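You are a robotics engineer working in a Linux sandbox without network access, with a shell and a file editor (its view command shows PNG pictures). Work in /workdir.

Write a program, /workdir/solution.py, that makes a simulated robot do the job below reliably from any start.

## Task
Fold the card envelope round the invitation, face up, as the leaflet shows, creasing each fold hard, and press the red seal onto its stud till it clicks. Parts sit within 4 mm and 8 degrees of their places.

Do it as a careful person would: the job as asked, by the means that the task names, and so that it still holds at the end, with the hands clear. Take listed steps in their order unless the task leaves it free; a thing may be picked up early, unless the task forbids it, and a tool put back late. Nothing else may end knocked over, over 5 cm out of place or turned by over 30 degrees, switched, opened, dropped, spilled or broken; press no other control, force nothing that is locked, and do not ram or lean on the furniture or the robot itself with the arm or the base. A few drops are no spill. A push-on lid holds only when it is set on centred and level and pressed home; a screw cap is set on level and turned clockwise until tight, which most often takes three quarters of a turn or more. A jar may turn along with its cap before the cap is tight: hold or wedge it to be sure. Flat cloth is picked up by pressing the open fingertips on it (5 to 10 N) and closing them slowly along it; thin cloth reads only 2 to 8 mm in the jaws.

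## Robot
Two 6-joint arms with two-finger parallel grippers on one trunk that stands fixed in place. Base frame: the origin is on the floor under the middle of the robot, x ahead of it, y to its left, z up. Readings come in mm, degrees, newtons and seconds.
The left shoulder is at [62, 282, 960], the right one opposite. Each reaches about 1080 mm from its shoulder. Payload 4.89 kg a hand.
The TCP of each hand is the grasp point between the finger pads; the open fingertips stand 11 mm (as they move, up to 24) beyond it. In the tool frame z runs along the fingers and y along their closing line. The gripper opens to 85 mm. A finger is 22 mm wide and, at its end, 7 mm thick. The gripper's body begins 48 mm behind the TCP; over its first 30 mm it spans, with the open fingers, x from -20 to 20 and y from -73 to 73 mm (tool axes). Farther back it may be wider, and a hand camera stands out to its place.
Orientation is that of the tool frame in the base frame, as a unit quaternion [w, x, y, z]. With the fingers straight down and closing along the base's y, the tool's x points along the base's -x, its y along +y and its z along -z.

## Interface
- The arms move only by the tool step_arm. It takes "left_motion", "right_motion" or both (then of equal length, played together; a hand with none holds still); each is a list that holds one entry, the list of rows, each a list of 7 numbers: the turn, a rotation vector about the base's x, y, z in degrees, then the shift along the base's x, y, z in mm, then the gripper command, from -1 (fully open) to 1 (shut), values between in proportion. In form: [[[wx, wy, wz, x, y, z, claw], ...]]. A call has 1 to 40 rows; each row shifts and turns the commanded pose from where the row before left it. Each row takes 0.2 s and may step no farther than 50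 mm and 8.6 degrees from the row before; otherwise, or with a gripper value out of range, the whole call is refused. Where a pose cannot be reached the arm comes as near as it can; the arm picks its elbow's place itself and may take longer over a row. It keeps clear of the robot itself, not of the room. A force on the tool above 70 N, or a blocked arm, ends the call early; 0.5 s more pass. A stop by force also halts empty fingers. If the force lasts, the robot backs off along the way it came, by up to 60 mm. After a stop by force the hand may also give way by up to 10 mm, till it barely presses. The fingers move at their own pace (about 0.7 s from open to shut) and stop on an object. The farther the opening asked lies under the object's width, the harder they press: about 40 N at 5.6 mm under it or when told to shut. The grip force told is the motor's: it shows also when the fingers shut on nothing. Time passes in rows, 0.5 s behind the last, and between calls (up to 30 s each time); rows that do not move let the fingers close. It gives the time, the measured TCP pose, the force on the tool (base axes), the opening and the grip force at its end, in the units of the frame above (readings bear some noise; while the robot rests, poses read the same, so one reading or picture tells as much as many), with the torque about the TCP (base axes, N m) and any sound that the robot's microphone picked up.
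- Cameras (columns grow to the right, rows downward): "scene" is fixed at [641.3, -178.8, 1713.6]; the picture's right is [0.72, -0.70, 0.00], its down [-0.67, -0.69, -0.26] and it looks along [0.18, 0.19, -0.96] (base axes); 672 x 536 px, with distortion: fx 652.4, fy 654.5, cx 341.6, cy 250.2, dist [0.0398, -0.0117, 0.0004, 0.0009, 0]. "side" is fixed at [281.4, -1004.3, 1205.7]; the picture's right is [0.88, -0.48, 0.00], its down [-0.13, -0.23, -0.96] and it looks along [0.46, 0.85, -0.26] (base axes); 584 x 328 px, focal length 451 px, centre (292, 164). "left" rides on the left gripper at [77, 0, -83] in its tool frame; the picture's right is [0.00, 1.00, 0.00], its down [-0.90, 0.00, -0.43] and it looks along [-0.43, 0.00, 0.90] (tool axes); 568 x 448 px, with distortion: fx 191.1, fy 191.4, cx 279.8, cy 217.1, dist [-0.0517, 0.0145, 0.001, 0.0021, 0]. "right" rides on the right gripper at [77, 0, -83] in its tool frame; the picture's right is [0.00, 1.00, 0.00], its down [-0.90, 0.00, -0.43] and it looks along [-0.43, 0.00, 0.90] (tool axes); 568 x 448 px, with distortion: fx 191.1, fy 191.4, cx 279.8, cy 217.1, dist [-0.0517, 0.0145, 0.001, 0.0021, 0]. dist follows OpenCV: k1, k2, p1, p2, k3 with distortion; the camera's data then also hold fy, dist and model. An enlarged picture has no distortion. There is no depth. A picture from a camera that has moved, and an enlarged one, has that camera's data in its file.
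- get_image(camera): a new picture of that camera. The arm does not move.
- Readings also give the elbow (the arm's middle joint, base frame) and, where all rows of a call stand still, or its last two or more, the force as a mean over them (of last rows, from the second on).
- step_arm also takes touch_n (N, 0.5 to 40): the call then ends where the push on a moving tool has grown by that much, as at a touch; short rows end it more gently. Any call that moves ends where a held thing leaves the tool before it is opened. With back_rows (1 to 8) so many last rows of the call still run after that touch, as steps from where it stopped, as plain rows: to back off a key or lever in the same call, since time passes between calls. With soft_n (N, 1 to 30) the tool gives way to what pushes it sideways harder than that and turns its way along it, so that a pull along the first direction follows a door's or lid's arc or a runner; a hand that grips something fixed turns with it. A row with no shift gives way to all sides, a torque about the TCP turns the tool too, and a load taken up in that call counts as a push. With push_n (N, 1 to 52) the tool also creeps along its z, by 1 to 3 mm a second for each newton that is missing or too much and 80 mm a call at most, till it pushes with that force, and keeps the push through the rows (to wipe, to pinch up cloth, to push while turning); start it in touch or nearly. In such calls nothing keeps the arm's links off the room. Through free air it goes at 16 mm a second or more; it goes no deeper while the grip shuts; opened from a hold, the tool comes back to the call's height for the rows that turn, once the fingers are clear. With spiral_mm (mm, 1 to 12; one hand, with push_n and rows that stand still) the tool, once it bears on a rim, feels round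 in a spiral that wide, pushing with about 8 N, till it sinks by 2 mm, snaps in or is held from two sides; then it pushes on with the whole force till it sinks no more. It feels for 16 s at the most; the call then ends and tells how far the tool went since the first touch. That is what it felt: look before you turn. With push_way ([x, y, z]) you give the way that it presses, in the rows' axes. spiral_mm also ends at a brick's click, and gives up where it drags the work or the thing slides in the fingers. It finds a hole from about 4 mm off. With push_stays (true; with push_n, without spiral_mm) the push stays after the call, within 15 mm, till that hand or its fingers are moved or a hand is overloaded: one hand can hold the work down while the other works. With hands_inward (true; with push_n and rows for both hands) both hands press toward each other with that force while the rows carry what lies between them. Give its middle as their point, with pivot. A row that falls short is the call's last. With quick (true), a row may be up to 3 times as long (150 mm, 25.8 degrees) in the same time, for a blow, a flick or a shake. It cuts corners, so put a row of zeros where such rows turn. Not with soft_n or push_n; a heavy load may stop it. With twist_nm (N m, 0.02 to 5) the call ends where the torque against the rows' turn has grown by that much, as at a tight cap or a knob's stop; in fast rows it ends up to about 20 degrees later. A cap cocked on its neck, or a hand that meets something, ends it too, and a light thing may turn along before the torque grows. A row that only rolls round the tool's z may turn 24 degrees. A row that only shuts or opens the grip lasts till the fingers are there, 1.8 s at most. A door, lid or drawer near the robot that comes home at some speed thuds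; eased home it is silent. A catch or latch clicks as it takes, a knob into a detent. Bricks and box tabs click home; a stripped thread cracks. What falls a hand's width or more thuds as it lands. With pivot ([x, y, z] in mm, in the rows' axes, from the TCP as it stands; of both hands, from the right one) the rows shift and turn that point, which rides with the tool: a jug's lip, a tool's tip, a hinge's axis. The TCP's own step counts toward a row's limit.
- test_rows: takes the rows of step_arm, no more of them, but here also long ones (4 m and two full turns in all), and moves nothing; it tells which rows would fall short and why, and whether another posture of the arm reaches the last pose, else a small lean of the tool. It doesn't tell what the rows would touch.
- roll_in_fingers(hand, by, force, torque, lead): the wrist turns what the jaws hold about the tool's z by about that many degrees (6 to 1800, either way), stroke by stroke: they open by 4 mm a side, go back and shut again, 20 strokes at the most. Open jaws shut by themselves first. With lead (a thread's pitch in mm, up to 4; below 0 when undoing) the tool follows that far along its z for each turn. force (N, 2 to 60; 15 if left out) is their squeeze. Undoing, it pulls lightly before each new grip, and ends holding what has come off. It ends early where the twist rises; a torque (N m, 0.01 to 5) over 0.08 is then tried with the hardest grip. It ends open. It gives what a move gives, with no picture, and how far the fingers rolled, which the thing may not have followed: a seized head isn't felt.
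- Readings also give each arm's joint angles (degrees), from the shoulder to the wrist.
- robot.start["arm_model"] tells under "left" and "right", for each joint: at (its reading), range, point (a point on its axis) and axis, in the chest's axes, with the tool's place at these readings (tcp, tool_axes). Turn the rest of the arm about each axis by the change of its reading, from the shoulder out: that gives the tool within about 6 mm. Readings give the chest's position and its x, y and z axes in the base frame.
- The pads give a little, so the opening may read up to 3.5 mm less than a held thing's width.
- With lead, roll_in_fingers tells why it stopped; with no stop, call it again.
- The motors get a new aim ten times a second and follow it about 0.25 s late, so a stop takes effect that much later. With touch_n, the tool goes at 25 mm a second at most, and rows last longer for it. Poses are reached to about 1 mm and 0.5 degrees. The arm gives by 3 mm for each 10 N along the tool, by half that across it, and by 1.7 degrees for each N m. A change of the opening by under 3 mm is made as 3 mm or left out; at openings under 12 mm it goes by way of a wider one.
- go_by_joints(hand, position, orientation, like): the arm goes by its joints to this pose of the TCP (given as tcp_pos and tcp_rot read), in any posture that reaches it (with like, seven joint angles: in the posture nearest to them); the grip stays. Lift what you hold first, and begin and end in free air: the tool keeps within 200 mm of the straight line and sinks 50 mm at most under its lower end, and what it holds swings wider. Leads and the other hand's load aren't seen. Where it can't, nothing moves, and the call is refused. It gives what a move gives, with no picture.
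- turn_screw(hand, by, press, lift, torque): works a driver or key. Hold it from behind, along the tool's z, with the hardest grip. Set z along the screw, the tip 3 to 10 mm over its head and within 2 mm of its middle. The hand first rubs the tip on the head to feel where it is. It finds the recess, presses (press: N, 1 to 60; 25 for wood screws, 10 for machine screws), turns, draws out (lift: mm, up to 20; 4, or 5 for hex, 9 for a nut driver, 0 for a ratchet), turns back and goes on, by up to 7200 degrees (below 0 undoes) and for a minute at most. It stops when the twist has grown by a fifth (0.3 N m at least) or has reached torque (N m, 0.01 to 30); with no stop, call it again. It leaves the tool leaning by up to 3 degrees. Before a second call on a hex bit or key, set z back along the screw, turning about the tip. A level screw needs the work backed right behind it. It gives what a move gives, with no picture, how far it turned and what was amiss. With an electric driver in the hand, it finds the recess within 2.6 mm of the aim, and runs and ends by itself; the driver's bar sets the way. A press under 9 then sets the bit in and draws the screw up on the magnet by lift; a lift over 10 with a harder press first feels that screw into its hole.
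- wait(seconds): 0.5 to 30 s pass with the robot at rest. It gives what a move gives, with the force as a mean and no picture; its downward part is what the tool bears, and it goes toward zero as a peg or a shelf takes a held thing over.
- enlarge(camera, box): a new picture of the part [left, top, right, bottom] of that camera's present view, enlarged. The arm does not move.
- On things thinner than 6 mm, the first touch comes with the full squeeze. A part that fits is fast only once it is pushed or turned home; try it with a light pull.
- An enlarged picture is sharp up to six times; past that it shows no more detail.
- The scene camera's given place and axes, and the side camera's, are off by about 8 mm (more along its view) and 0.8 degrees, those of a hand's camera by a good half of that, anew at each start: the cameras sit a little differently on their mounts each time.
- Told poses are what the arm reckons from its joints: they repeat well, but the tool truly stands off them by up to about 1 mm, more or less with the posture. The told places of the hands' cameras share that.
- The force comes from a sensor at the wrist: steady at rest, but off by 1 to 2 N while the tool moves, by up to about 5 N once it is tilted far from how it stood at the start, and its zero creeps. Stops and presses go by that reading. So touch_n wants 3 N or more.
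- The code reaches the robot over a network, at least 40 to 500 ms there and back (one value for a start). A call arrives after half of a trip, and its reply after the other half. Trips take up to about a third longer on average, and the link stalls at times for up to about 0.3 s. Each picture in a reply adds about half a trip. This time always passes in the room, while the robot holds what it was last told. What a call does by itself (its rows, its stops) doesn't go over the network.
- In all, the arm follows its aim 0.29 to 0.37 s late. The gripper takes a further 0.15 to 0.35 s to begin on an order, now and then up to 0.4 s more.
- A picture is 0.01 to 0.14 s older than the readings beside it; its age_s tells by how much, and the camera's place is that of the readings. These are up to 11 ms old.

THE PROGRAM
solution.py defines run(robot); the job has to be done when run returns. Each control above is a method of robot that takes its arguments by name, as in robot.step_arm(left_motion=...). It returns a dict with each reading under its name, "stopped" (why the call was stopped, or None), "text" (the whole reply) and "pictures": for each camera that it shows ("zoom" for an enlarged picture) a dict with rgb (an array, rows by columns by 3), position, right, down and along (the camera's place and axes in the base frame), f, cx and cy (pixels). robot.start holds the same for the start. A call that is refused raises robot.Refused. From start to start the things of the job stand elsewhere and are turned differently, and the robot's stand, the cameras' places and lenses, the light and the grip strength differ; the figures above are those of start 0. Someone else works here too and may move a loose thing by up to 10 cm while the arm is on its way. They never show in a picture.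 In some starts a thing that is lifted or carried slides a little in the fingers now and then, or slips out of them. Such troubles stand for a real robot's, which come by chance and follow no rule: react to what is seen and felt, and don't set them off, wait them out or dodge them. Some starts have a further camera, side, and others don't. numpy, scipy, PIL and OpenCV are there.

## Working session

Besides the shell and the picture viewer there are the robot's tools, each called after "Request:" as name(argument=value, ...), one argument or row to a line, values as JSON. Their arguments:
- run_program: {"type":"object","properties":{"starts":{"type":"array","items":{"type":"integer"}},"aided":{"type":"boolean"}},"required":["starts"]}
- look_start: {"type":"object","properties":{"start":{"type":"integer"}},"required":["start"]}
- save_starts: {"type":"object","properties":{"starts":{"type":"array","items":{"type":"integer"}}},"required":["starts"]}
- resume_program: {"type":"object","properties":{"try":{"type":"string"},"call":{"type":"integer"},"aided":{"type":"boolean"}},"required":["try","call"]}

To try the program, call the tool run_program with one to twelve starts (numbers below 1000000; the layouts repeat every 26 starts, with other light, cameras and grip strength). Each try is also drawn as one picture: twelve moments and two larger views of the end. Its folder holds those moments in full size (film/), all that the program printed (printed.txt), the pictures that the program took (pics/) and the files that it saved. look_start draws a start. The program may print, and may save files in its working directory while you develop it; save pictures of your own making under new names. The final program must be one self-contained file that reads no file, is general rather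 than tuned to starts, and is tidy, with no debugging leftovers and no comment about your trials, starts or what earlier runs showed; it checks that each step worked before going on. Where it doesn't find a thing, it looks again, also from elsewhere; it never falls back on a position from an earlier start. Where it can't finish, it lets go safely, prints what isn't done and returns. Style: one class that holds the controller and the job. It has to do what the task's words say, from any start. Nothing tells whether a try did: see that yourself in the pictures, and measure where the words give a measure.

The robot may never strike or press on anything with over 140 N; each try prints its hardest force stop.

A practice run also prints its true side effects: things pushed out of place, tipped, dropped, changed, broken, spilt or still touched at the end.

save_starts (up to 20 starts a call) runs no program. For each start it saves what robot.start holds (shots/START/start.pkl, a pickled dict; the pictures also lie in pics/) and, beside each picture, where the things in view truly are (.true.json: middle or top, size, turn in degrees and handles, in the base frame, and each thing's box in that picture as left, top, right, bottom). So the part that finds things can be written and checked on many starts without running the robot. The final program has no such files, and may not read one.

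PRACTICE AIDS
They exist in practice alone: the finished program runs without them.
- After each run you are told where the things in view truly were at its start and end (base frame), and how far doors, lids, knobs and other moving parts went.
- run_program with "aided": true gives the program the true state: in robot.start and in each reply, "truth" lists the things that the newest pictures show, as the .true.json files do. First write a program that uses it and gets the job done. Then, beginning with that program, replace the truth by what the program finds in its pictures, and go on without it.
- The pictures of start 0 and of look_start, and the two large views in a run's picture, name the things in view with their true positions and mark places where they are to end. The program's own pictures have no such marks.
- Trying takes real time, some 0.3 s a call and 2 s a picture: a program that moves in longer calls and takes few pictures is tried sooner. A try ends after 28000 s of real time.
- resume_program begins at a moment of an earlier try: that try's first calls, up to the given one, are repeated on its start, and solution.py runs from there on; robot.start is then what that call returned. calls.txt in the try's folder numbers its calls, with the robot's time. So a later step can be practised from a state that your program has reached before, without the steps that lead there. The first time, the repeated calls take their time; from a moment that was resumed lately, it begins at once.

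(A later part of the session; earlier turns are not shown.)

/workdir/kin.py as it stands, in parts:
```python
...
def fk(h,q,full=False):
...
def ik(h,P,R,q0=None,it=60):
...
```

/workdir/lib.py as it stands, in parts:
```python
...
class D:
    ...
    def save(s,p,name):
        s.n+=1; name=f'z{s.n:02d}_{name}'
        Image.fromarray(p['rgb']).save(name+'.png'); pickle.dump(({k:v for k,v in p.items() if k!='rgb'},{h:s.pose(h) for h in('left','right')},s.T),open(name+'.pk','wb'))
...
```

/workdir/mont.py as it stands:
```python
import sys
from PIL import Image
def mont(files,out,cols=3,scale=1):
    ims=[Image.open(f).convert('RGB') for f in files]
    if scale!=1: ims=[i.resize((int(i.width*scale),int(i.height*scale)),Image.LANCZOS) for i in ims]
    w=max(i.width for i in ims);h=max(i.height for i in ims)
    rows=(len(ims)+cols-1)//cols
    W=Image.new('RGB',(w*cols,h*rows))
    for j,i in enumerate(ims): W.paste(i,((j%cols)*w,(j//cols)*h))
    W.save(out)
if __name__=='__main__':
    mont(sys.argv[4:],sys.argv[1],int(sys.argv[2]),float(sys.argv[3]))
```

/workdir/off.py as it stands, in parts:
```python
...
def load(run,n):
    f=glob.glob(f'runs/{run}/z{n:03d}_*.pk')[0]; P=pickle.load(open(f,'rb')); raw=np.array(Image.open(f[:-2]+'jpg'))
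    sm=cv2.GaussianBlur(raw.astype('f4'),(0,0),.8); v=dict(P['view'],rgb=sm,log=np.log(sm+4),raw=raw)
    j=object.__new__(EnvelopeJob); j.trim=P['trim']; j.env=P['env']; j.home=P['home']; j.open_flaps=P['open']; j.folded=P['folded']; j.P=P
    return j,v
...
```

```bash
cd /workdir; sed -n 420,900p main.py; cat dev.py; cat off.py
```

```text
        raised = np.r_[8 * UP, 0]
        return self.search(views, "envelope", np.vstack(corners), around + raised, 260, range(-45, 46, 5)) - raised

    def find_mat(self, view):
        """The frame of the green mat; its known size gives its distance."""
        red, green, blue = np.moveaxis(view["log"], -1, 0)
        eye = self.camera(view)[0]
        for hull in self.blobs((green - red > 0.25) & (green > blue))[:3]:
            flat = self.on_level(view, hull, eye[2] - 1000)
            middle, sides, angle = cv2.minAreaRect(flat[:, :2].astype(np.float32))
            ratios = np.array(MAT_SIZE) / np.maximum(sorted(sides), 1)
            if abs(ratios[0] / ratios[1] - 1) < 0.04 and ratios[0] < 2.5:
                centre = eye + (np.r_[middle, eye[2] - 1000] - eye) * ratios.mean()
                return np.r_[centre, (angle + 45) % 90 - 45]
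        return None

    def first_sight(self):
        """Find the envelope roughly, drawing the hands back if they hide the mat."""
        for _ in range(3):
            for name in sorted(self.lenses, key=lambda camera: camera != "scene"):
                view = self.look(name)
                mat = self.find_mat(view)
                if mat is not None:
                    return self.search_envelope([view], mat)
            for hand in HANDS:
                position, rot = self.pose(hand)
                self.move(hand, (position + [-70, 0, 30], rot), jaws=85)
        raise RuntimeError("the mat is not in sight")

    def survey(self):
        """Calibrate the cameras on the open envelope and feel for the height of the mat."""
        self.trim = {name: np.zeros(6) for name in self.trim}
        self.home = self.env = self.first_sight()
        self.go_standby(*HANDS)
        views = [self.look("scene", self.env[:3], 210)]
        for hand in ("right", "left"):
            for point, stance in SURVEY[hand]:
                self.move(hand, self.tip_at(point, stance), jaws=85)
                views.append(self.look(hand, self.env[:3], 200))
            self.go_standby(hand)
        self.env, hits = self.fit_envelope(views, self.env, (45, 25, 12, 6, 3, 2), 25, calibrate=True)
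        if hits.mean(1).min() < 0.3:
            raise RuntimeError("the views of the envelope do not agree")
        spot, stance = (-115, 105, 0), (-65, 40, 25)
        self.hover("left", spot, stance, 40)
        self.move("left", self.tip_at(np.add(spot, 12 * UP), stance), step=12)
        self.press("left", 10)
        self.env[2] = self.pose("left")[0][2] - 20.8
        self.trim = {name: np.zeros(6) for name in self.trim}
        self.env = self.fit_envelope(views, self.env, (25, 12, 6, 3, 2), calibrate=True)[0]
        self.home = self.env.copy()
        self.go_standby("left")

    def track(self, *cameras):
        """Measure the envelope's frame again; give the views and how far it has moved."""
        before = self.env
        views = [self.look(name, before[:3], 175 if self.open_flaps else 110) for name in cameras]
        frame, hits = self.fit_envelope(views, before)
        if hits.any(0).mean() < 0.55:
            views = [self.look(name, self.home[:3], 300) for name in {"scene", *cameras}]
            frame, hits = self.fit_envelope(views, self.search_envelope(views, self.home), (16, 8, 4, 2))
            if hits.any(0).mean() < 0.35:
                raise RuntimeError("the envelope is not in sight")
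        self.env = frame
        return views, np.linalg.norm(frame[:2] - before[:2]) + abs(frame[3] - before[3])

    def inspect(self):
        """Measure the envelope from above with the hands out of the way; give the view from above."""
        self.go_standby("right")
        for _ in range(3):
            self.move("left", self.tip_at(*OVERHEAD))
            views, moved = self.track("left", "scene")
            if moved < 20:
                return views
        raise RuntimeError("the envelope does not lie still")

    # ---------------------------------------------------------------- the invitation

    def card_outline(self, frame):
        x, y = CARD_HALF
        return self.place(self.segments([(x, -y, 0), (x, y, 0), (-x, y, 0), (-x, -y, 0), (x, -y, 0)]), frame)

    def fit_card(self, views, guess, spans=(8, 4, 2)):
        """The frame of the level invitation's face, or None."""
        frame, hits = self.fit(views, "card", lambda v, eye: self.card_outline(v), guess, [20, 20, 0.5, 10], spans)
        return frame if hits.any(0).mean() > 0.55 else None

    def search_card(self, views, around, half):
        rim = self.card_outline(np.zeros(4))[:, 0]
        return self.fit_card(views, self.search(views, "card", rim, around, half, range(-45, 46, 5)), (10, 5, 2))

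    def find_card(self):
        """The invitation on its stand, measured from close by."""
        around = np.r_[self.place((-20, -220, STAND_HEIGHT + CARD_THICK), self.home), self.home[3]]
        card = self.search_card([self.look(name, around[:3], 220) for name in ("scene", "right")], around, 170)
        if card is None:
            raise RuntimeError("the invitation is not in sight")
        self.move("right", self.tip_at((-65, 50, 100), (0, 30, 90), card), jaws=24)
        card = self.fit_card([self.look(name, card[:3], 100) for name in ("right", "scene")], card)
        if card is None:
            raise RuntimeError("the invitation has moved")
        return card

    def pick_card(self):
        """Slide a finger under the overhang, tip the invitation to the slope of the jaws and shut them."""
        card, stance = self.find_card(), (0, 68, 90)
        self.move("right", self.tip_at((-110, 0, 90), stance, card, 24), self.tip_at((-80, 0, -4.6), stance, card, 24))
        for inward in (-68, -35):
            self.move("right", self.tip_at((inward, 0, -4.6), stance, card, 24), step=8, touch_n=5)
            now = self.fit_card([self.look(name, card[:3], 100) for name in ("scene", "right", "left")], card)
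            if now is None or np.linalg.norm((now - card)[[0, 1, 3]]) > 4:
                self.move("right", self.tip_at((-90, 0, -4.6), stance, card, 24), step=8)
                raise RuntimeError("the invitation has moved")
        self.move("right", self.tip_at((-33, 0, 27.4), stance, card, 24), step=5)
        self.grip("right", 0)
        self.card_taken = True
        self.move("right", self.tip_at((-33, 0, 55), stance, card), step=10)
        if not self.holds("right"):
            raise RuntimeError("the jaws missed the invitation")

    def held_card(self, guess):
        """The invitation's middle and turn in the plane of the right jaws, from the TCP."""
        position, rot = self.pose("right")
        axes = np.array([rot[:, 2], -rot[:, 0], -rot[:, 1]])
        views = [self.look(name, position + guess[0] * axes[0], 110) for name in ("left", "scene")]

        def shape(values, eye):
            return position + self.card_outline([*values[:2], CARD_THICK / 2, values[2]]) @ axes

        values, hits = self.fit(views, "card", shape, guess, [15, 15, 15], (20, 10, 5, 2))
        if hits.any(0).mean() < 0.5:
            raise RuntimeError("the invitation is not in the hand")
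        return values

    def card_at(self, held, far_edge, slope):
        """The TCP pose that holds the invitation with its far edge at a point, dipping by a slope."""
        rot = self.orient((0, 90 - slope, 90))
        axes = np.array([rot[:, 2], -rot[:, 0], -rot[:, 1]])
        middle = self.place(far_edge) - CARD_HALF[0] * axes[0]
        axes = self.turn(held[2]) @ axes
        return middle - held[:2] @ axes[:2], np.array([-axes[1], -axes[2], axes[0]]).T

    def lay_card(self):
        """Set the far edge on the panel and let the near edge slide down the lower finger."""
        far, slope = CARD_HALF[0] - 5, 28
        held = np.array([CARD_HALF[0] + 7, 0, 0])
        for height in (45, 14, 3.5):
            for _ in range(3):
                self.move("right", self.card_at(held, (far, 0, height), slope), step=20 if height > 40 else 8)
                before, held = held, self.held_card(held)
                if self.track("left", "scene")[1] + np.linalg.norm(held - before) < 2:
                    break
        self.grip("right", 24)
        poses = []
        for share in np.linspace(0, 1, 9)[1:]:
            dip, steep = np.radians(22 - 13.5 * share), np.radians(slope + 30 * share)
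            edge = np.array([far, 0, 2]) + 2 * CARD_HALF[0] * np.array([-np.cos(dip), 0, np.sin(dip)])
            finger, across = np.array([[np.cos(steep), 0, -np.sin(steep)], [np.sin(steep), 0, np.cos(steep)]])
            tip = edge + (15 - 3 * share) * finger + 12 * across
            poses.append(self.tip_at(tip, (0, 90 - np.degrees(steep), 90), jaws=24))
        self.move("right", *poses)
        stance = (0, 60 - slope, 90)
        self.move("right", *(self.tip_at(tip + away, stance, jaws=24) for away in ((-12, 0, 4), (-26, 0, 22))), step=3)

    def card_offset(self):
        """How the invitation lies on the panel, as x, y and turn; None if it is not there."""
        views = self.inspect()
        card = self.search_card(views, self.env + [0, 0, PANEL_THICK + CARD_THICK, 0], 130)
        return None if card is None else np.r_[self.local(card[:3])[:2], card[3] - self.env[3]]

    def nudge_card(self, offset):
        """Drag the invitation to the middle while the other hand pins the panel's free margin."""
        side = -1 if offset[1] > 0 else 1
        pinning = "left" if side > 0 else "right"
        dragging = OTHER[pinning]
        self.go_standby("left")
        self.press_at(pinning, (0, side * 53.5, PANEL_THICK), (-side * 85, 22, side * 5), PIN_FORCE, push_stays=True)
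        self.press_at(dragging, (offset[0], offset[1], 3), (side * 75, 45, -side * 15), 4)
        count = int(np.linalg.norm(offset[:2])) + 2
        shift = self.turn(self.env[3]) @ [-offset[0], -offset[1], 0]
        self.push(dragging, 4, [[0, 0, 0, *shift / count]] * count + [[0] * 6] * 2)
        self.go_standby(dragging, pinning)

    def insert_card(self):
        if not self.holds("right") and (not self.card_taken or self.card_offset() is None):
            self.pick_card()
        if self.holds("right"):
            self.lay_card()
        for _ in range(4):
            offset = self.card_offset()
            if offset is None:
                raise RuntimeError("the invitation is not on the middle panel")
            if np.linalg.norm(offset[:2]) < 2.2 and abs(offset[2]) < 5:
                return
            self.nudge_card(offset)
        raise RuntimeError("the invitation does not lie in the middle of the panel")

    # ---------------------------------------------------------------- the flaps

    def fold_path(self, name):
        """TCP poses in which the lower finger just touches the back of the flap as it turns over."""
        flap, fold = FLAPS[name], FOLDS[name]
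        rot, keys, shape = self.orient(fold["stance"]), np.array(fold["keys"], float), np.array(flap["shape"])
        lower = -np.sign(rot[2, 1])
        finger = np.array([(x, lower * y, -back) for back in range(45) for x in np.linspace(-11, 11, 12)
                           for y in (0, min(7, 4 + 0.75 * back))]) @ rot.T
        from_tcp = rot @ [0, lower * fold["jaws"] / 2, self.reach(fold["jaws"]) + 0.7]
        outward, along, _ = self.turn(self.env[3] + flap["azimuth"]).T
        hinge = self.env[:3] + flap["hinge"] * outward + flap["height"] * UP
        poses = []
        for angle in np.linspace(keys[0, 0], keys[-1, 0], 20):
            out, aside = (np.interp(angle, keys[:, 0], keys[:, k]) for k in (1, 2))
            cos, sin = np.cos(np.radians(angle)), np.sin(np.radians(angle))
            radial, face = cos * outward + sin * UP, cos * UP - sin * outward
            half_width = np.interp(out + finger @ radial, *shape.T, right=0)
            behind = finger[np.abs(aside + finger @ along) < half_width]
            tip = hinge + out * radial + aside * along - (flap["height"] + (behind @ face).max()) * face
            tip[2] = max(tip[2], self.env[2] + 2 - finger[:, 2].min())
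            poses.append((tip - from_tcp, rot))
        return poses

    def fold(self, name):
        flap, fold = FLAPS[name], FOLDS[name]
        hand, helper = fold["hand"], OTHER[fold["hand"]]
        back = self.turn(self.env[3] + fold["stance"][0]) @ [-24, 0, 0]
        self.go_standby("left")
        start, rot = self.fold_path(name)[0]
        self.move(hand, (start + back + 110 * UP, rot), (start + back + 50 * UP, rot), jaws=fold["jaws"])
        self.hover(helper, fold["pin"], fold["pin_stance"], 70)
        self.hover(helper, fold["pin"], fold["pin_stance"])
        if self.track(hand, helper, "scene")[1] > 10:
            raise RuntimeError("the envelope has moved")
        self.press_at(helper, fold["pin"], fold["pin_stance"], PIN_FORCE, push_stays=True)
        if self.track(hand, helper, "scene")[1] > 6:
            raise RuntimeError("the envelope has moved")

        path = self.fold_path(name)
        self.move(hand, (path[0][0] + back, rot), step=12)
        self.open_flaps.pop(name, None)
        self.move(hand, *path, step=8)
        self.grip(hand, 0)
        position = self.pose(hand)[0]
        position[2] = self.tip_at((0, 0, 12), fold["stance"])[0][2]
        self.move(hand, (position, rot), step=8)
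        self.press(hand, CREASE_FORCE)
        self.go_standby(helper)
        for along in (-33, 0, 33):
            spot = self.turn(flap["azimuth"]) @ [flap["hinge"] - 13, along, 2 * flap["height"]]
            self.press_at(hand, spot, fold["crease_stance"], CREASE_FORCE)
        self.go_standby(hand)

        self.folded.append(name)
        if not self.is_covered(self.inspect()[0], fold["covers"]):
            self.folded.pop()
            raise RuntimeError(f"the {name} flap does not lie on the invitation")

    def is_covered(self, view, spot):
        """Whether brown card, and not the white invitation, shows at a spot of the middle panel."""
        line = np.arange(-6.0, 7.0)
        patch = np.stack([*np.meshgrid(line + spot[0], line + spot[1]), np.full((13, 13), 6.0)], -1)
        brown = self.sample(view["log"] @ np.float32([1, 0, -1]), self.project(view, self.place(patch))[0])
        return np.median(brown) > 0.52

    # ---------------------------------------------------------------- the seal

    def red_patches(self, view):
        return self.blobs(view["log"] @ np.float32(SEAL_HUE) > 0.35)

    def see_seal(self, name, near, radius):
        """The seal's middle as one camera sees it on the level of a point near it, or None."""
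        view = self.look(name, near, radius)
        found = []
        for hull in self.red_patches(view):
            moments = cv2.moments((self.on_level(view, hull, near[2]) - near)[:, :2].astype(np.float32))
            if 0.6 < moments["m00"] / (np.pi * SEAL_WIDTH ** 2 / 4) < 2.2:
                middle = near + np.array([moments["m10"], moments["m01"], 0]) / moments["m00"]
                x, y, _ = self.local(middle, self.home)
                if -260 < x < 165 and abs(y) < 480:
                    found.append(middle)
        return min(found, key=lambda middle: np.linalg.norm(middle - near), default=None)

    def find_seal(self):
        near = self.place((-20, 200, SEAL_HEIGHT / 2 - 2), self.home)
        for name in ("scene", "left", "right"):
            seal = self.see_seal(name, near, 330)
            if seal is not None:
                return seal
        raise RuntimeError("the seal is not in sight")

    def pick_seal(self):
        self.go_standby("right", "left")
        seal, rot = self.find_seal(), self.orient((0, 0, -90))
        for height in (90, 55):
            self.move("left", (seal + height * UP, rot), jaws=55)
            seal = self.see_seal("left", seal, 70)
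            if seal is None:
                raise RuntimeError("the seal has moved")
        self.move("left", (seal + 30 * UP, rot), step=12)
        if not self.move("left", (seal, rot), step=2, touch_n=4):
            raise RuntimeError("nothing was felt beside the seal")
        floor = self.pose("left")[0][2] - self.reach(55)
        self.move("left", (np.r_[seal[:2], floor + self.reach(SEAL_WIDTH) + 4], rot), step=4)
        now = self.see_seal("left", np.r_[seal[:2], floor + SEAL_HEIGHT / 2], 45)
        if now is None or np.linalg.norm((now - seal)[:2]) > 8:
            raise RuntimeError("the seal has moved")
        self.settle("left", (np.r_[now[:2], floor + self.reach(SEAL_WIDTH) + 2.5], rot))
        if abs(self.grip("left", 0) - SEAL_WIDTH) > 4:
            raise RuntimeError("the jaws missed the seal")

    def see_stud(self, name):
        """The brass stud's middle as one camera sees it on the stud's level."""
        view = self.look(name, self.place(STUD), 25)
        line = np.arange(-10, 10.1, 0.25)
        grid = self.place(np.stack([*np.meshgrid(line, line), np.zeros((len(line),) * 2)], -1) + STUD)
        brass = self.sample(view["log"] @ np.float32(BRASS_HUE), self.project(view, grid)[0])
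        mask = brass > np.median(brass) + 0.3
        if not 10 < mask.sum() * 0.25 ** 2 < 130:
            raise RuntimeError("the stud does not show in the flap's hole")
        return grid[mask].mean(0)

    def held_seal(self):
        """The held seal's middle: its height as the right camera sees it, its place as the left one does."""
        if not self.holds("left"):
            raise RuntimeError("the seal has left the hand")
        middle = self.pose("left")[0] - (self.reach(SEAL_WIDTH) + 2.5 - SEAL_HEIGHT / 2) * UP
        view = self.look("right", middle, 40)
        for hull in self.red_patches(view)[:1]:
            eye, rays = self.rays(view, hull)
            points = eye + rays * np.linalg.norm((middle - eye)[:2]) / np.linalg.norm(rays[:, :2], axis=1, keepdims=True)
            middle[2] += np.clip((points[:, 2].min() + points[:, 2].max()) / 2 - middle[2], -6, 6)
        middle = self.see_seal("left", middle, 45)
        if middle is None:
            raise RuntimeError("the seal is not in the hand")
        return middle

    def set_seal(self):
        """Hold the top flap down, bring the seal over the stud and press it until it clicks."""
        if not self.holds("left"):
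            self.pick_seal()
        stance = (0, 0, -90)
        rot, position = self.orient(stance), self.pose("left")[0]
        beside = self.place(np.add(STUD, (0, 70, 60)))
        self.move("left", (np.r_[position[:2], beside[2]], rot), (beside, rot), step=20)
        pin, pin_stance = (48, -46, 8), (75, 55, -15)
        self.hover("right", pin, pin_stance, 60)
        self.track("left", "right", "scene")
        self.press_at("right", pin, pin_stance, PIN_FORCE, push_stays=True)
        self.track("left", "right", "scene")
        self.move("left", (self.place(STUD) + 64 * UP, rot), step=20)
        stud = self.see_stud("left")
        goal = self.pose("left")[0] + stud - self.held_seal() + (SEAL_HEIGHT / 2 + 5) * UP
        self.move("left", (goal, rot), step=5)
        self.settle("left", (goal, rot))
        self.clicked = False
        for force in (5, 15, 25, 33):
            self.press("left", force)
            if self.clicked and force > 20:
                break
        self.push("left", 2)
        self.grip("left", 50)
        if not self.clicked:
            self.press_at("left", self.local(stud) + SEAL_HEIGHT * UP, stance, 50)
        self.go_standby("left", "right")
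        if not self.clicked:
            raise RuntimeError("the seal did not click")
        self.inspect()
        seal = self.see_seal("left", self.place(STUD) + 4.5 * UP, 60)
        self.go_standby("left")
        if seal is None or np.linalg.norm((self.local(seal) - STUD)[:2]) > 4:
            raise RuntimeError("the seal does not sit on the stud")

    # ---------------------------------------------------------------- the job

    def steps(self):
        return [("find the envelope", self.survey), ("lay the invitation in", self.insert_card),
                *((f"fold the {name} flap", lambda name=name: self.fold(name)) for name in FOLDS),
                ("press the seal on", self.set_seal)]

    def run(self):
        steps = self.steps()
        for number, (title, step) in enumerate(steps):
            for _ in range(3):
                try:
                    step()
                    break
                except (RuntimeError, self.robot.Refused) as trouble:
                    print(f"{title}: {trouble}")
                    if self.home is not None:
                        self.go_standby(*HANDS)
            else:
                print("Not done: " + ", ".join(title for title, _ in steps[number:]))
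                return
        print("The envelope is folded and sealed.")


def run(robot):
    EnvelopeJob(robot).run()


# ======== dev wrapper
import pickle, time, traceback
from PIL import Image
np.set_printoptions(precision=1, suppress=True, linewidth=200)
VERBOSE = True
class Spy:
    def __init__(s, robot):
        s.r = robot; s.start = robot.start; s.Refused = robot.Refused; s.T = {}; s.Tt = {}; s.n = 0; s.calls = 0; s.take(robot.start); s.last = ''
    def take(s, o):
        tr = o.get('truth', [])
        for t in tr if isinstance(tr, list) else tr.get('things', []): s.T[t['name']] = t; s.Tt[t['name']] = s.calls
        ex = ' | '.join(l for l in o['text'].split('\n') if not l.startswith(('time_s', 'left_', 'right_', 'chest', 'left joints', 'right joints')) and 'times; it has' not in l and l.strip() and l != 'taken')
        if ex and s.calls and ex != s.last: log(f'   >> [{s.calls}]', ex[:260])
        s.last = ex; s.o = o
        return o
    def __getattr__(s, n):
        def f(**k):
            s.calls += 1
            return s.take(getattr(s.r, n)(**k))
        return f
LOG = []
def log(*a):
    LOG.append(' '.join(str(x) for x in a)); open('log.txt', 'a').write(LOG[-1] + '\n')
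class Dev(EnvelopeJob):
    def truth(s, n):
        t = s.robot.T.get(n)
        return np.r_[t['centre'], t['yaw'] + 90] if t else np.full(4, np.nan)
    def flaps(s):
        return ' '.join(f"{n.split()[2][:2]}{t['now']:.0f}" for n, t in sorted(s.robot.T.items()) if 'flap' in n)
    def note(s, *a): log(f'[{s.robot.calls}]', *a)
    def look(s, name, point=None, radius=0.):
        v = super().look(name, point, radius); s.robot.n += 1; v['id'] = f'z{s.robot.n:03d}_c{s.robot.calls}_{name}'
        Image.fromarray(s.state['pictures']['zoom']['rgb']).save(v['id'] + '.jpg', quality=95, subsampling=0)
        pickle.dump(dict(view={k: x for k, x in v.items() if k not in ('rgb', 'log')}, T=s.robot.T, trim=s.trim, env=s.env, home=s.home, open=s.open_flaps, folded=s.folded, poses={h: s.pose(h) for h in HANDS}), open(v['id'] + '.pk', 'wb'))
        return v
    def fit(s, views, part, shape, guess, spread, *a, **k):
        t0 = time.process_time(); v, hits = super().fit(views, part, shape, guess, spread, *a, **k)
        if part == 'envelope': x = f"err {v[:4]-s.truth('card envelope')+[0,0,1,0]} ang {v[4:]} true {s.flaps()}"
        else: x = f"true {s.truth('thick invitation')}"
        s.note('fit', part, ','.join(w['id'][1:4] + w['name'][0] for w in views), v[:4], x, 'hits', np.round(hits.mean(1) * 100).astype(int), '%.2f' % hits.any(0).mean(), '%.1fs' % (time.process_time() - t0))
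        return v, hits
    def send(s, hand, rows, **o):
        r = super().send(hand, rows, **o); F = np.array(s.state[hand + '_wrist_force'])
        if 'push_n' in o or r or np.linalg.norm(F) > 5:
            s.note(hand, 'push' if 'push_n' in o else 'touch' if r else 'FORCE', o.get('push_n', ''), 'tcp', s.local(s.pose(hand)[0]), 'F', F)
        return r
    def grip(s, hand, jaws):
        r = super().grip(hand, jaws); s.note(hand, 'grip', jaws, r, s.state[hand + '_finger_force']); return r
    def card_offset(s):
        r = super().card_offset(); s.note('card offset', r, 'true', s.truth('thick invitation') - s.truth('card envelope')); return r
    def is_covered(s, view, spot):
        line = np.arange(-6.0, 7.0); patch = np.stack([*np.meshgrid(line + spot[0], line + spot[1]), np.full((13, 13), 6.0)], -1)
        s.note('covered', np.median(s.sample(view["log"] @ np.float32([1, 0, -1]), s.project(view, s.place(patch))[0])), s.flaps(), 'card', s.truth('thick invitation') - s.truth('card envelope'), 'drift', s.env - s.home)
        return super().is_covered(view, spot)
    def see_seal(s, name, near, radius):
        r = super().see_seal(name, near, radius); s.note('seal', s.robot.n, name, r, 'true', s.truth('red seal')[:3], s.robot.T.get('red seal', {}).get('tilt')); return r
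    def see_stud(s, name):
        r = super().see_stud(name); s.note('stud', s.robot.n, s.local(r), r, 'true', s.place(STUD, s.truth('card envelope') - [0, 0, 1, 0])); return r
    def held_seal(s):
        r = super().held_seal(); s.note('held seal', r - s.pose('left')[0]); return r
    def steps(s):
        def wrap(title, f):
            def g():
                s.note('=====', title, 't=%.0f' % s.state['time_s'])
                pickle.dump({k: v for k, v in s.__dict__.items() if k in ('trim', 'env', 'home', 'open_flaps', 'folded', 'jaws')}, open(f'state{s.robot.calls}.pk', 'wb'))
                try: f()
                except RuntimeError as e: s.note('!!!!', e); raise
            return title, g
        return [wrap(*x) for x in super().steps()][FIRST:LAST]
FIRST, LAST = 0, 7
def run(robot):
    Dev(Spy(robot)).run()
import pickle,glob,numpy as np,cv2
from PIL import Image
from main import *
np.set_printoptions(precision=1,suppress=True,linewidth=200)
def load(run,n):
    f=glob.glob(f'runs/{run}/z{n:03d}_*.pk')[0]; P=pickle.load(open(f,'rb')); raw=np.array(Image.open(f[:-2]+'jpg'))
    sm=cv2.GaussianBlur(raw.astype('f4'),(0,0),.8); v=dict(P['view'],rgb=sm,log=np.log(sm+4),raw=raw)
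    j=object.__new__(EnvelopeJob); j.trim=P['trim']; j.env=P['env']; j.home=P['home']; j.open_flaps=P['open']; j.folded=P['folded']; j.P=P
    return j,v
def show(ims,cols,scale=1):
    ims=[cv2.resize(np.ascontiguousarray(i if i.ndim==3 else np.dstack([i]*3)).astype('u1'),None,fx=scale,fy=scale,interpolation=cv2.INTER_AREA) for i in ims]
    h=max(i.shape[0] for i in ims); w=max(i.shape[1] for i in ims); out=np.zeros((h*((len(ims)-1)//cols+1),w*cols,3),'u1')
    for k,i in enumerate(ims): out[k//cols*h:k//cols*h+i.shape[0],k%cols*w:k%cols*w+i.shape[1]]=i
    Image.fromarray(out).save('view/a.png')
```

```bash
cd /workdir; ls runs | tail -12; ls runs/023_start24 | head -20; cat runs/023_start24/log.txt | cut -c1-260 | head -70; cat kin.py
```

```text
019_start2
019_start24
020_start0
020_start2
021_start0
022_start0
023_start0
023_start1
023_start2
023_start24
023_start3
023_start4
calls.txt
film
film.png
log.txt
pics
printed.txt
solution.py
state0.pk
state122.pk
state160.pk
state199.pk
state23.pk
state237.pk
state287.pk
state84.pk
z001_c1_scene.jpg
z001_c1_scene.pk
z002_c4_scene.jpg
z002_c4_scene.pk
z003_c6_right.jpg
[0] ===== find the envelope t=0
[18] fit envelope 002s,003r,004r,005r,006l,007l,008l [813.4  80.3 751.8   4.1] err [-1.6  0.3  1.8  0.1] ang [19.6 19.7 13.4 14.3] true le20 lo14 ri20 to15 hits [92 87 86 74 89 86 75] 0.92 2.6s
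[21] left push 10 tcp [-121.1  119.1   19.5] F [-0.8  0.4 11.7]
[21] fit envelope 002s,003r,004r,005r,006l,007l,008l [813.9  80.4 750.5   4.1] err [-1.1  0.4  0.5  0.1] ang [19.6 19.7 13.4 14.3] true le20 lo14 ri20 to15 hits [91 87 86 74 89 86 75] 0.91 2.2s
[23] ===== lay the invitation in t=59
[25] fit card 009s,010r [ 833.3 -164.   790.2    4.1] true [ 834. -165.  789.    4.] hits [ 88 100] 1.00 0.1s
[28] fit card 011r,012s [ 833.3 -164.2  790.     4.1] true [ 834. -165.  789.    4.] hits [100  77] 1.00 0.1s
[33] fit card 013s,014r,015l [ 833.4 -164.2  789.9    4.1] true [ 834. -165.  789.    4.] hits [100  67  91] 1.00 0.2s
   >> [34] the right forearm leant on something, up to 79 N | hardest press of base, trunk or arm so far: 79 N | stops so far: 1 | stopped in row 6 (right hand): the arm was blocked (forearm on something outside); the commanded pose is now the measured one
[34] right touch  tcp [ -68.1 -245.    48.2] F [-1.3 -0.8  1.6]
[37] fit card 016s,017r,018l [ 833.3 -164.2  789.9    4.1] true [ 834. -165.  789.    4.] hits [94 62 88] 0.99 0.2s
   >> [38] hardest press of base, trunk or arm so far: 79 N | stops so far: 1
[39] right grip 0 1.6 29.7
[43] fit card 019l,020s [71.6  1.1  1.3] true [825.  82. 815.   5.] hits [92 95] 0.96 0.1s
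[45] fit envelope 021l,022s [814.   80.4 750.5   4.1] err [-1.   0.4  0.5  0.1] ang [19.5 19.6 13.2 14.3] true le20 lo14 ri20 to15 hits [58 72] 0.87 0.1s
   >> [46] hardest press of base, trunk or arm so far: 79 N | stops so far: 1
[48] fit card 023l,024s [70.9  0.7  1.3] true [816.  80. 821.   4.] hits [91 95] 0.96 0.1s
[50] fit envelope 025l,026s [814.   80.4 750.5   4.1] err [-1.   0.4  0.5  0.1] ang [19.5 19.6 13.5 14.3] true le20 lo14 ri20 to15 hits [61 73] 0.85 0.1s
   >> [51] hardest press of base, trunk or arm so far: 79 N | stops so far: 1
[53] fit card 027l,028s [70.8  1.   1.3] true [817.  81. 788.   4.] hits [91 95] 0.96 0.1s
[55] fit envelope 029l,030s [814.   80.4 750.5   4.1] err [-1.   0.4  0.5  0.1] ang [19.5 19.7 13.3 14.3] true le20 lo14 ri20 to15 hits [62 74] 0.82 0.1s
   >> [56] hardest press of base, trunk or arm so far: 79 N | stops so far: 1
[58] fit card 031l,032s [71.3  1.1  1.3] true [817.  80. 778.   4.] hits [93 95] 0.97 0.1s
[60] fit envelope 033l,034s [814.   80.4 750.5   4.1] err [-1.   0.4  0.5  0.1] ang [19.5 19.7 13.3 14.3] true le20 lo14 ri20 to15 hits [63 75] 0.83 0.1s
   >> [61] hardest press of base, trunk or arm so far: 79 N | stops so far: 1
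[61] right grip 24 23.9 0.0
[67] fit envelope 035l,036s [814.   80.4 750.5   4.1] err [-1.   0.4  0.5  0.1] ang [19.6 19.7 13.1 14.5] true le20 lo14 ri20 to15 hits [63 77] 0.92 0.1s
[67] fit card 035l,036s [820.6  81.  753.5   3.9] true [821.  80. 752.   4.] hits [100 100] 1.00 0.1s
[67] card offset [ 6.6  0.2 -0.2] true [6. 0. 1. 0.]
   >> [68] hardest press of base, trunk or arm so far: 79 N | stops so far: 1
[71] right push 12 tcp [ -0.1 -61.6  24.6] F [-4.8 -0.3 11.6]
[74] left push 4 tcp [ 2.3 16.  23. ] F [1.4 0.1 1.2]
[75] left push 4 tcp [ 2.  15.8 22.3] F [1.4 0.  3.9]
[76] left push 4 tcp [-4.  15.9 22.5] F [1.  0.1 5.5]
[84] fit envelope 037l,038s [815.   80.5 750.5   4.1] err [-1.   0.5  0.5  0.1] ang [19.6 19.8 13.2 14.4] true le20 lo14 ri20 to15 hits [64 75] 0.91 0.1s
[84] fit card 037l,038s [816.6  80.6 753.6   3.9] true [817.  80. 752.   4.] hits [100 100] 1.00 0.1s
[84] card offset [ 1.6 -0.  -0.2] true [1. 0. 1. 0.]
[84] ===== fold the left flap t=144
   >> [85] hardest press of base, trunk or arm so far: 79 N | stops so far: 1
[91] fit envelope 039l,040r,041s [814.9  80.5 750.5   4.1] err [-1.1  0.5  0.5  0.1] ang [19.5 19.8 13.3 14.4] true le20 lo14 ri20 to15 hits [50 39 71] 0.83 0.2s
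   >> [92] hardest press of base, trunk or arm so far: 79 N | stops so far: 1
[94] right push 12 tcp [ -6.4 -44.9  23.4] F [-5.5 -1.1 10.6]
[97] fit envelope 042l,043r,044s [815.   80.5 750.5   4.1] err [-1.   0.5  0.5  0.1] ang [19.5 19.4 13.4 14.4] true le20 lo14 ri20 to15 hits [51 33 74] 0.84 0.2s
   >> [98] hardest press of base, trunk or arm so far: 79 N | stops so far: 1
[100] left grip 0 0.0 30.0
[102] left push 35 tcp [-2.1 40.4 24.1] F [-4.7  0.2 33.4]
[108] left push 35 tcp [27.4 59.7 23.9] F [-4.  -0.7 32.9]
[112] left push 35 tcp [-5.2 59.8 23.8] F [-2.2 -1.3 33.4]
[116] left push 35 tcp [-39.   59.6  24. ] F [-3.9  0.2 33.5]
[122] fit envelope 045l,046s [815.5  82.9 750.5   4.1] err [-0.5  0.9  0.5  0.1] ang [19.5 14.1 14.4] true le171 lo15 ri20 to15 hits [61 86] 0.90 0.1s
[122] covered 0.6959711 le171 lo15 ri20 to15 card [1. 0. 1. 0.] drift [ 1.6  2.5 -0.  -0. ]
[122] ===== fold the right flap t=209
   >> [123] hardest press of base, trunk or arm so far: 79 N | stops so far: 1
[129] fit envelope 047r,048l,049s [815.3  82.8 750.5   4.1] err [-0.7  0.8  0.5  0.1] ang [19.7 14.7 15.5] true le171 lo15 ri20 to15 hits [62 46 83] 0.90 0.2s
   >> [130] hardest press of base, trunk or arm so far: 79 N | stops so far: 1
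[132] left push 12 tcp [-6.4 58.1 24.4] F [-0.5  0.1 11.6]
[135] fit envelope 050r,051l,052s [815.7  82.7 750.5   4. ] err [-0.3  0.7  0.5  0. ] ang [19.7 14.6 15.2] true le180 lo15 ri20 to15 hits [58 34 83] 0.88 0.2s
   >> [136] hardest press of base, trunk or arm so far: 79 N | stops so far: 1
[136] right FORCE  tcp [ -19.3 -133.8   29.9] F [-5.  -0.2  3.8]
[138] right grip 0 0.0 30.1
[140] right push 35 tcp [ -2.2 -40.   24.9] F [-9.  -1.7 33.8]
[146] right push 35 tcp [-38.5 -59.4  24.6] F [-7.1 -1.7 32.2]
[150] right push 35 tcp [ -6.  -59.8  24.6] F [-6.2 -1.3 34.1]
[154] right push 35 tcp [ 27.4 -59.8  25.1] F [-8.1 -0.5 32.9]
[160] fit envelope 053l,054s [816.2  81.7 750.5   4.6] err [-0.8  0.7  0.5 -0.4] ang [14.1 15.1] true le171 lo15 ri171 to16 hits [55 84] 0.89 0.1s
[160] covered 0.673881 le171 lo15 ri171 to16 card [ 1.  0.  1. -1.] drift [ 2.3  1.3 -0.   0.5]
[160] ===== fold the long flap t=272
   >> [161] hardest press of base, trunk or arm so far: 79 N | stops so far: 1
[167] fit envelope 055r,056l,057s [815.8  81.6 750.5   4.6] err [-1.2  0.6  0.5 -0.4] ang [15. 16.] true le171 lo15 ri171 to16 hits [70 45 81] 0.87 0.2s
   >> [168] hardest press of base, trunk or arm so far: 79 N | stops so far: 1
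import pickle, numpy as np
from scipy.spatial.transform import Rotation as Rot
S=pickle.load(open('/workdir/shots/0/start.pkl','rb'))
CH=np.array([0,0,960.])
def fk(h,q,full=False):
    m=S['arm_model'][h]; R=np.eye(3); t=np.zeros(3); pts=[];ax=[]
    for i in range(7):
        a=np.array(m['axis'][i]);p=np.array(m['point'][i])
        pts.append(R@p+t+CH); ax.append(R@a)
        if i==2: continue
        r=Rot.from_rotvec(a/np.linalg.norm(a)*np.radians(q[i]-m['at'][i])).as_matrix()
        t=t+R@(p-r@p); R=R@r
    P=R@np.array(m['tcp'])+t+CH; RR=R@np.array(m['tool_axes']).T
    return (P,RR,np.array(pts),np.array(ax)) if full else (P,RR)
def ik(h,P,R,q0=None,it=60):
    m=S['arm_model'][h]; q=np.array(m['at'] if q0 is None else q0,float); lo,hi=np.array(m['range']).T
    for k in range(it):
        p,r,pts,ax=fk(h,q,True)
        e=np.r_[(P-p)/200,Rot.from_matrix(R@r.T).as_rotvec()]
        if np.linalg.norm(e)<1e-4: break
        J=np.array([np.r_[np.cross(ax[i],p-pts[i])/200,ax[i]] for i in range(7)]).T
        d=J.T@np.linalg.solve(J@J.T+0.002*np.eye(6),e)
        d*=min(1,0.3/np.abs(d).max())
        q=np.clip(q+np.degrees(d),lo,hi)
    return q,np.linalg.norm(P-p),np.degrees(np.linalg.norm(e[3:]))
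def frame(az,lean,roll=0):
    "tool z leans by lean from straight down toward azimuth az; roll 0: y across the lean, camera below/behind"
    D=np.array([[-1,0,0],[0,1,0],[0,0,-1.]])
    return (Rot.from_euler('z',az,degrees=True)*Rot.from_euler('y',-lean,degrees=True)).as_matrix()@D@Rot.from_euler('z',roll,degrees=True).as_matrix()
if __name__=='__main__':
    np.set_printoptions(precision=0,suppress=True)
    for h,P in (('left',[1000,20,760]),('left',[990,75,760]),('left',[920,20,760]),('left',[855,20,760]),('right',[855,143,760]),('right',[855,30,760]),('left',[872,357,755])):
        print(h,P)
        for az in (0,-30,-60,-90) if h=='left' else (0,30,60,90):
            o=[]
            for lean in (0,15,30,45,60,75):
                R=frame(az,lean); q,e,a=ik(h,np.array(P)-24*R[:,2],R); o.append(f'{lean}:{"ok%d"%q[3] if e<1 else "-%d"%e}')
            print('  az',az,*o)
```

View /workdir/start0/pics/000_scene.png

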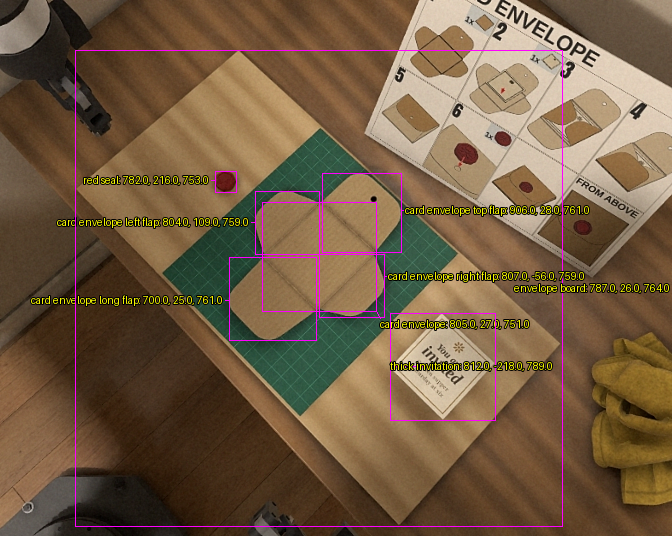

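View /workdir/start0/pics/000_side.png

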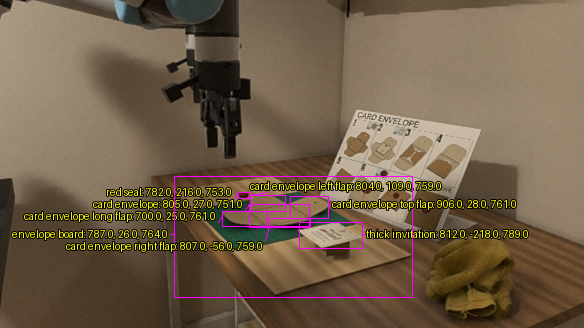

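```bash
cd /workdir; sed -n 28,42p runs/023_start24/calls.txt | cut -c1-300; ls runs/023_start24/film; python3 - <<'E'
from off import *
import kin
for run,n in (('023_start24',17),('023_start0',17),('023_start1',17)):
    j,v=load(run,n); P,R=j.P['poses']['right']
    q,e,a=kin.ik('right',P,R); print(run,P,q,e,a); print(kin.fk('right',q,True)[2])
E
cat shots/24/pics/*scene*.true.json | python3 -c "
import json,sys
d=json.load(sys.stdin)
for t in (d if isinstance(d,list) else d['things']): print(t)" | cut -c1-250
```

```text
28 64.5 s enlarge
29 67.4 s step_arm
30 69.0 s step_arm
31 69.2 s enlarge
32 69.6 s enlarge
33 69.9 s enlarge
34 73.4 s step_arm
35 73.6 s enlarge
36 73.9 s enlarge
37 74.3 s enlarge
38 77.1 s step_arm
39 78.6 s step_arm
40 80.3 s step_arm
41 84.0 s step_arm
42 84.2 s enlarge
00_0s.png
01_29s.png
02_57s.png
03_85s.png
04_111s.png
05_140s.png
06_181s.png
07_224s.png
08_281s.png
09_374s.png
10_461s.png
11_563s.png
023_start24 [ 763.6 -168.9  798.7] [ 11.6  59.8   0.  103.6 230.9  97.  -87.2] 4.935315799961342e-05 8.899960736918153e-06
[[  60.  -420.   960. ]
 [  32.3 -284.8  960. ]
 [  32.3 -284.8  960. ]
 [ 418.4 -339.2 1173.9]
 [ 528.2 -316.7  798.2]
 [ 502.7 -192.3  798.2]
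 [ 632.5 -178.1  852.6]]
023_start0 [ 757.1 -219.9  794.3] [  7.4  59.9   0.  107.  235.1  96.  -87.9] 0.00018080205681276045 3.675815683687793e-05
[[  60.  -420.   960. ]
 [  42.2 -283.1  960. ]
 [  42.2 -283.1  960. ]
 [ 423.9 -365.7 1172.9]
 [ 511.6 -354.3  791. ]
 [ 495.3 -228.4  791. ]
 [ 625.1 -222.   846.8]]
023_start1 [ 759.3 -202.3  793.7] [  9.9  60.1   0.  105.2 233.   99.6 -86. ] 7.578019589370303e-05 1.2532907030346857e-05
[[  60.  -420.   960. ]
 [  36.2 -284.1  960. ]
 [  36.2 -284.1  960. ]
 [ 421.9 -349.5 1171.5]
 [ 519.3 -332.5  792.2]
 [ 497.4 -207.4  792.2]
 [ 627.6 -201.4  847.1]]
{'name': 'card envelope', 'centre': [815.0, 80.0, 751.0], 'size': [118.0, 126.0, 1.0], 'yaw': -86.0, 'tilt': 0, 'foot_top_z': [750.0, 752.0], 'box': [201, 215, 262, 278]}
{'name': 'thick invitation', 'centre': [834.0, -165.0, 789.0], 'size': [100.0, 108.0, 2.0], 'yaw': -86.0, 'tilt': 0, 'foot_top_z': [788.0, 789.0], 'box': [301, 184, 354, 238]}
{'name': 'red seal', 'centre': [759.0, 351.0, 753.0], 'size': [33.0, 33.0, 11.0], 'yaw': 37.0, 'tilt': 0, 'foot_top_z': [748.0, 759.0], 'box': [114, 288, 130, 302]}
{'name': 'card envelope left flap', 'centre': [809.0, 162.0, 759.0], 'handles': [[807.0, 184.0, 767.0]], 'moves': 'turns', 'axis': [1.0, 0.07, 0.0], 'pivot': [810.0, 139.0, 753.0], 'now': 19.9, 'shut_open': [180.0, 0.0], 'box': [182, 232, 214, 277]}
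{'name': 'card envelope long flap', 'centre': [709.0, 72.0, 761.0], 'handles': [[670.0, 69.0, 771.0]], 'moves': 'turns', 'axis': [-0.07, 1.0, 0.0], 'pivot': [752.0, 75.0, 753.0], 'now': 13.6, 'shut_open': [180.0, 0.0], 'box': [215, 263, 266, 310]}
{'name': 'envelope board', 'centre': [797.0, 78.0, 764.0], 'size': [700.0, 350.0, 48.0], 'yaw': -86.0, 'tilt': 0, 'foot_top_z': [740.0, 788.0], 'box': [74, 147, 393, 371]}
```

```bash
cd /workdir; ls shots/24/pics; python3 mont.py view/a.png 2 0.9 shots/24/pics/*scene.png shots/24/pics/*side.png runs/023_start24/film/*01* runs/023_start24/film/*02* 2>&1 | tail -1
```

```text
000_left.json
000_left.png
000_left.true.json
000_right.json
000_right.png
000_right.true.json
000_scene.json
000_scene.png
000_scene.true.json
000_side.json
000_side.png
000_side.true.json
```

View /workdir/view/a.png

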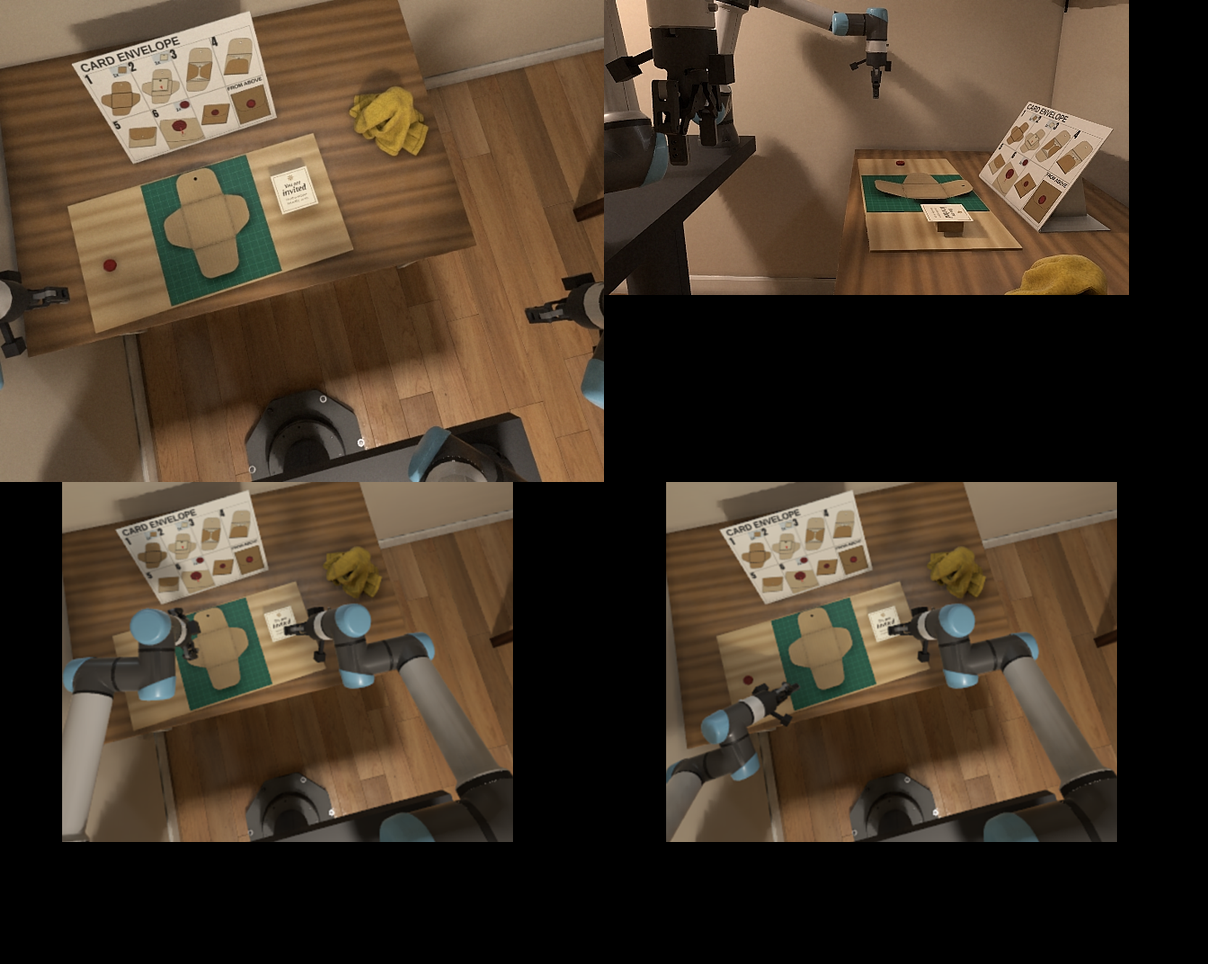

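```bash
cd /workdir; cat > solution.py <<'E'
import numpy as np
from PIL import Image
def run(robot):
    print(robot.start['text'])
    for c in ('scene','side','left'):
        o=robot.get_image(camera=c); Image.fromarray(o['pictures'][c]['rgb']).save(f'my_{c}.png')
E
```

```text
(no output)
```

Request:
resume_program(
  try="023_start24",
  call=34,
  aided=true,
)

```text
start 24: the program ran to its end; ended at 75 s after 3 calls; force stops 0; side effects: none; picture: runs/024_start24/film.png
truly, at the start (base frame, mm): card envelope middle [815.0, 80.0, 751.0], turned -86.0 degrees; thick invitation middle [834.0, -165.0, 789.0], turned -86.0 degrees; red seal middle [759.0, 351.0, 753.0], turned 37.0 degrees; card envelope left flap middle [809.0, 162.0, 759.0], turned to 19.9 degrees (shut 180.0, open 0.0); card envelope long flap middle [709.0, 72.0, 761.0], turned to 13.6 degrees (shut 180.0, open 0.0); envelope board middle [797.0, 78.0, 764.0], turned -86.0 degrees
truly, at the end (base frame, mm): card envelope middle [815.0, 80.0, 751.0], turned -86.0 degrees; thick invitation middle [834.0, -165.0, 789.0], turned -86.0 degrees; red seal middle [759.0, 351.0, 753.0], turned 37.0 degrees; card envelope right flap middle [820.0, -3.0, 759.0], turned to 19.9 degrees (shut 180.0, open 0.0); card envelope left flap middle [809.0, 162.0, 759.0], turned to 19.9 degrees (shut 180.0, open 0.0); envelope board middle [797.0, 78.0, 764.0], turned -86.0 degrees; card envelope long flap middle [709.0, 72.0, 761.0], turned to 13.6 degrees (shut 180.0, open 0.0); card envelope top flap middle [915.0, 87.0, 761.0], turned to 14.6 degrees (shut 180.0, open 0.0); yellow t-shirt middle [979.0, -474.0, 772.0], its own corners (two of the hem, then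 the upper outer ends) [[974.0, -394.0, 741.0], [983.0, -466.0, 741.0], [881.0, -523.0, 741.0], [1056.0, -419.0, 741.0]], the middle of its top edge [957.0, -557.0, 745.0], 20% lying open; envelope leaflet middle [1141.0, 50.0, 873.0], turned -84.0 degrees
truly, parts that move: card envelope left flap turns from 180 (shut) to 0 (open) degrees: 19.9 at the start, 19.9 to 19.9 on the way, 19.9 at the end; card envelope long flap turns from 180 (shut) to 0 (open) degrees: 13.6 at the start, 13.6 to 13.6 on the way, 13.6 at the end; card envelope top flap turns from 180 (shut) to 0 (open) degrees: 14.6 at the start, 14.6 to 14.6 on the way, 14.6 at the end; card envelope right flap turns from 180 (shut) to 0 (open) degrees: 19.9 at the start, 19.9 to 19.9 on the way, 19.9 at the end
time_s: 73.4
left_tcp_pos: [753.9, 277.3, 922.6]
left_tcp_rot: [0.089, -0.205, 0.963, -0.147]
left_wrist_force: [0.1, -0.1, 0.3]
left_wrist_torque: [0.03, 0.07, -0.01]
left_opening: 0.0
left_finger_force: 30.3
left_joint angles: [-4.6, 27.9, 0.0, 94.1, 134.6, 74.6, 21.1]
left_elbow: [258.1, 429.2, 1336.1]
right_tcp_pos: [763.5, -168.8, 798.8]
right_tcp_rot: [-0.407, 0.608, -0.566, 0.38]
right_wrist_force: [-1.3, -0.8, 1.6]
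right_wrist_torque: [0.0, 0.12, 0.06]
right_opening: 23.6
right_finger_force: 0.2
right_joint angles: [11.6, 59.8, 0.0, 103.6, 230.9, 97.1, -87.2]
right_elbow: [418.0, -339.2, 1174.0]
right joints allow a turn about the tool's z of: [260.0, -80.0]
the right forearm leant on something, up to 79 N
chest position: [0.1, -0.0, 959.8]
chest axes: [[1.0, 0.0001, 0.0], [-0.0001, 1.0, 0.0], [0.0, 0.0, 1.0]]
hardest press of base, trunk or arm so far: 79 N
stops so far: 1
stopped in row 6 (right hand): the arm was blocked (forearm on something outside); the commanded pose is now the measured one
```

```bash
cd /workdir; python3 mont.py view/a.png 2 1.3 runs/024_start24/my_scene.png runs/024_start24/my_side.png
```

```text
(no output)
```

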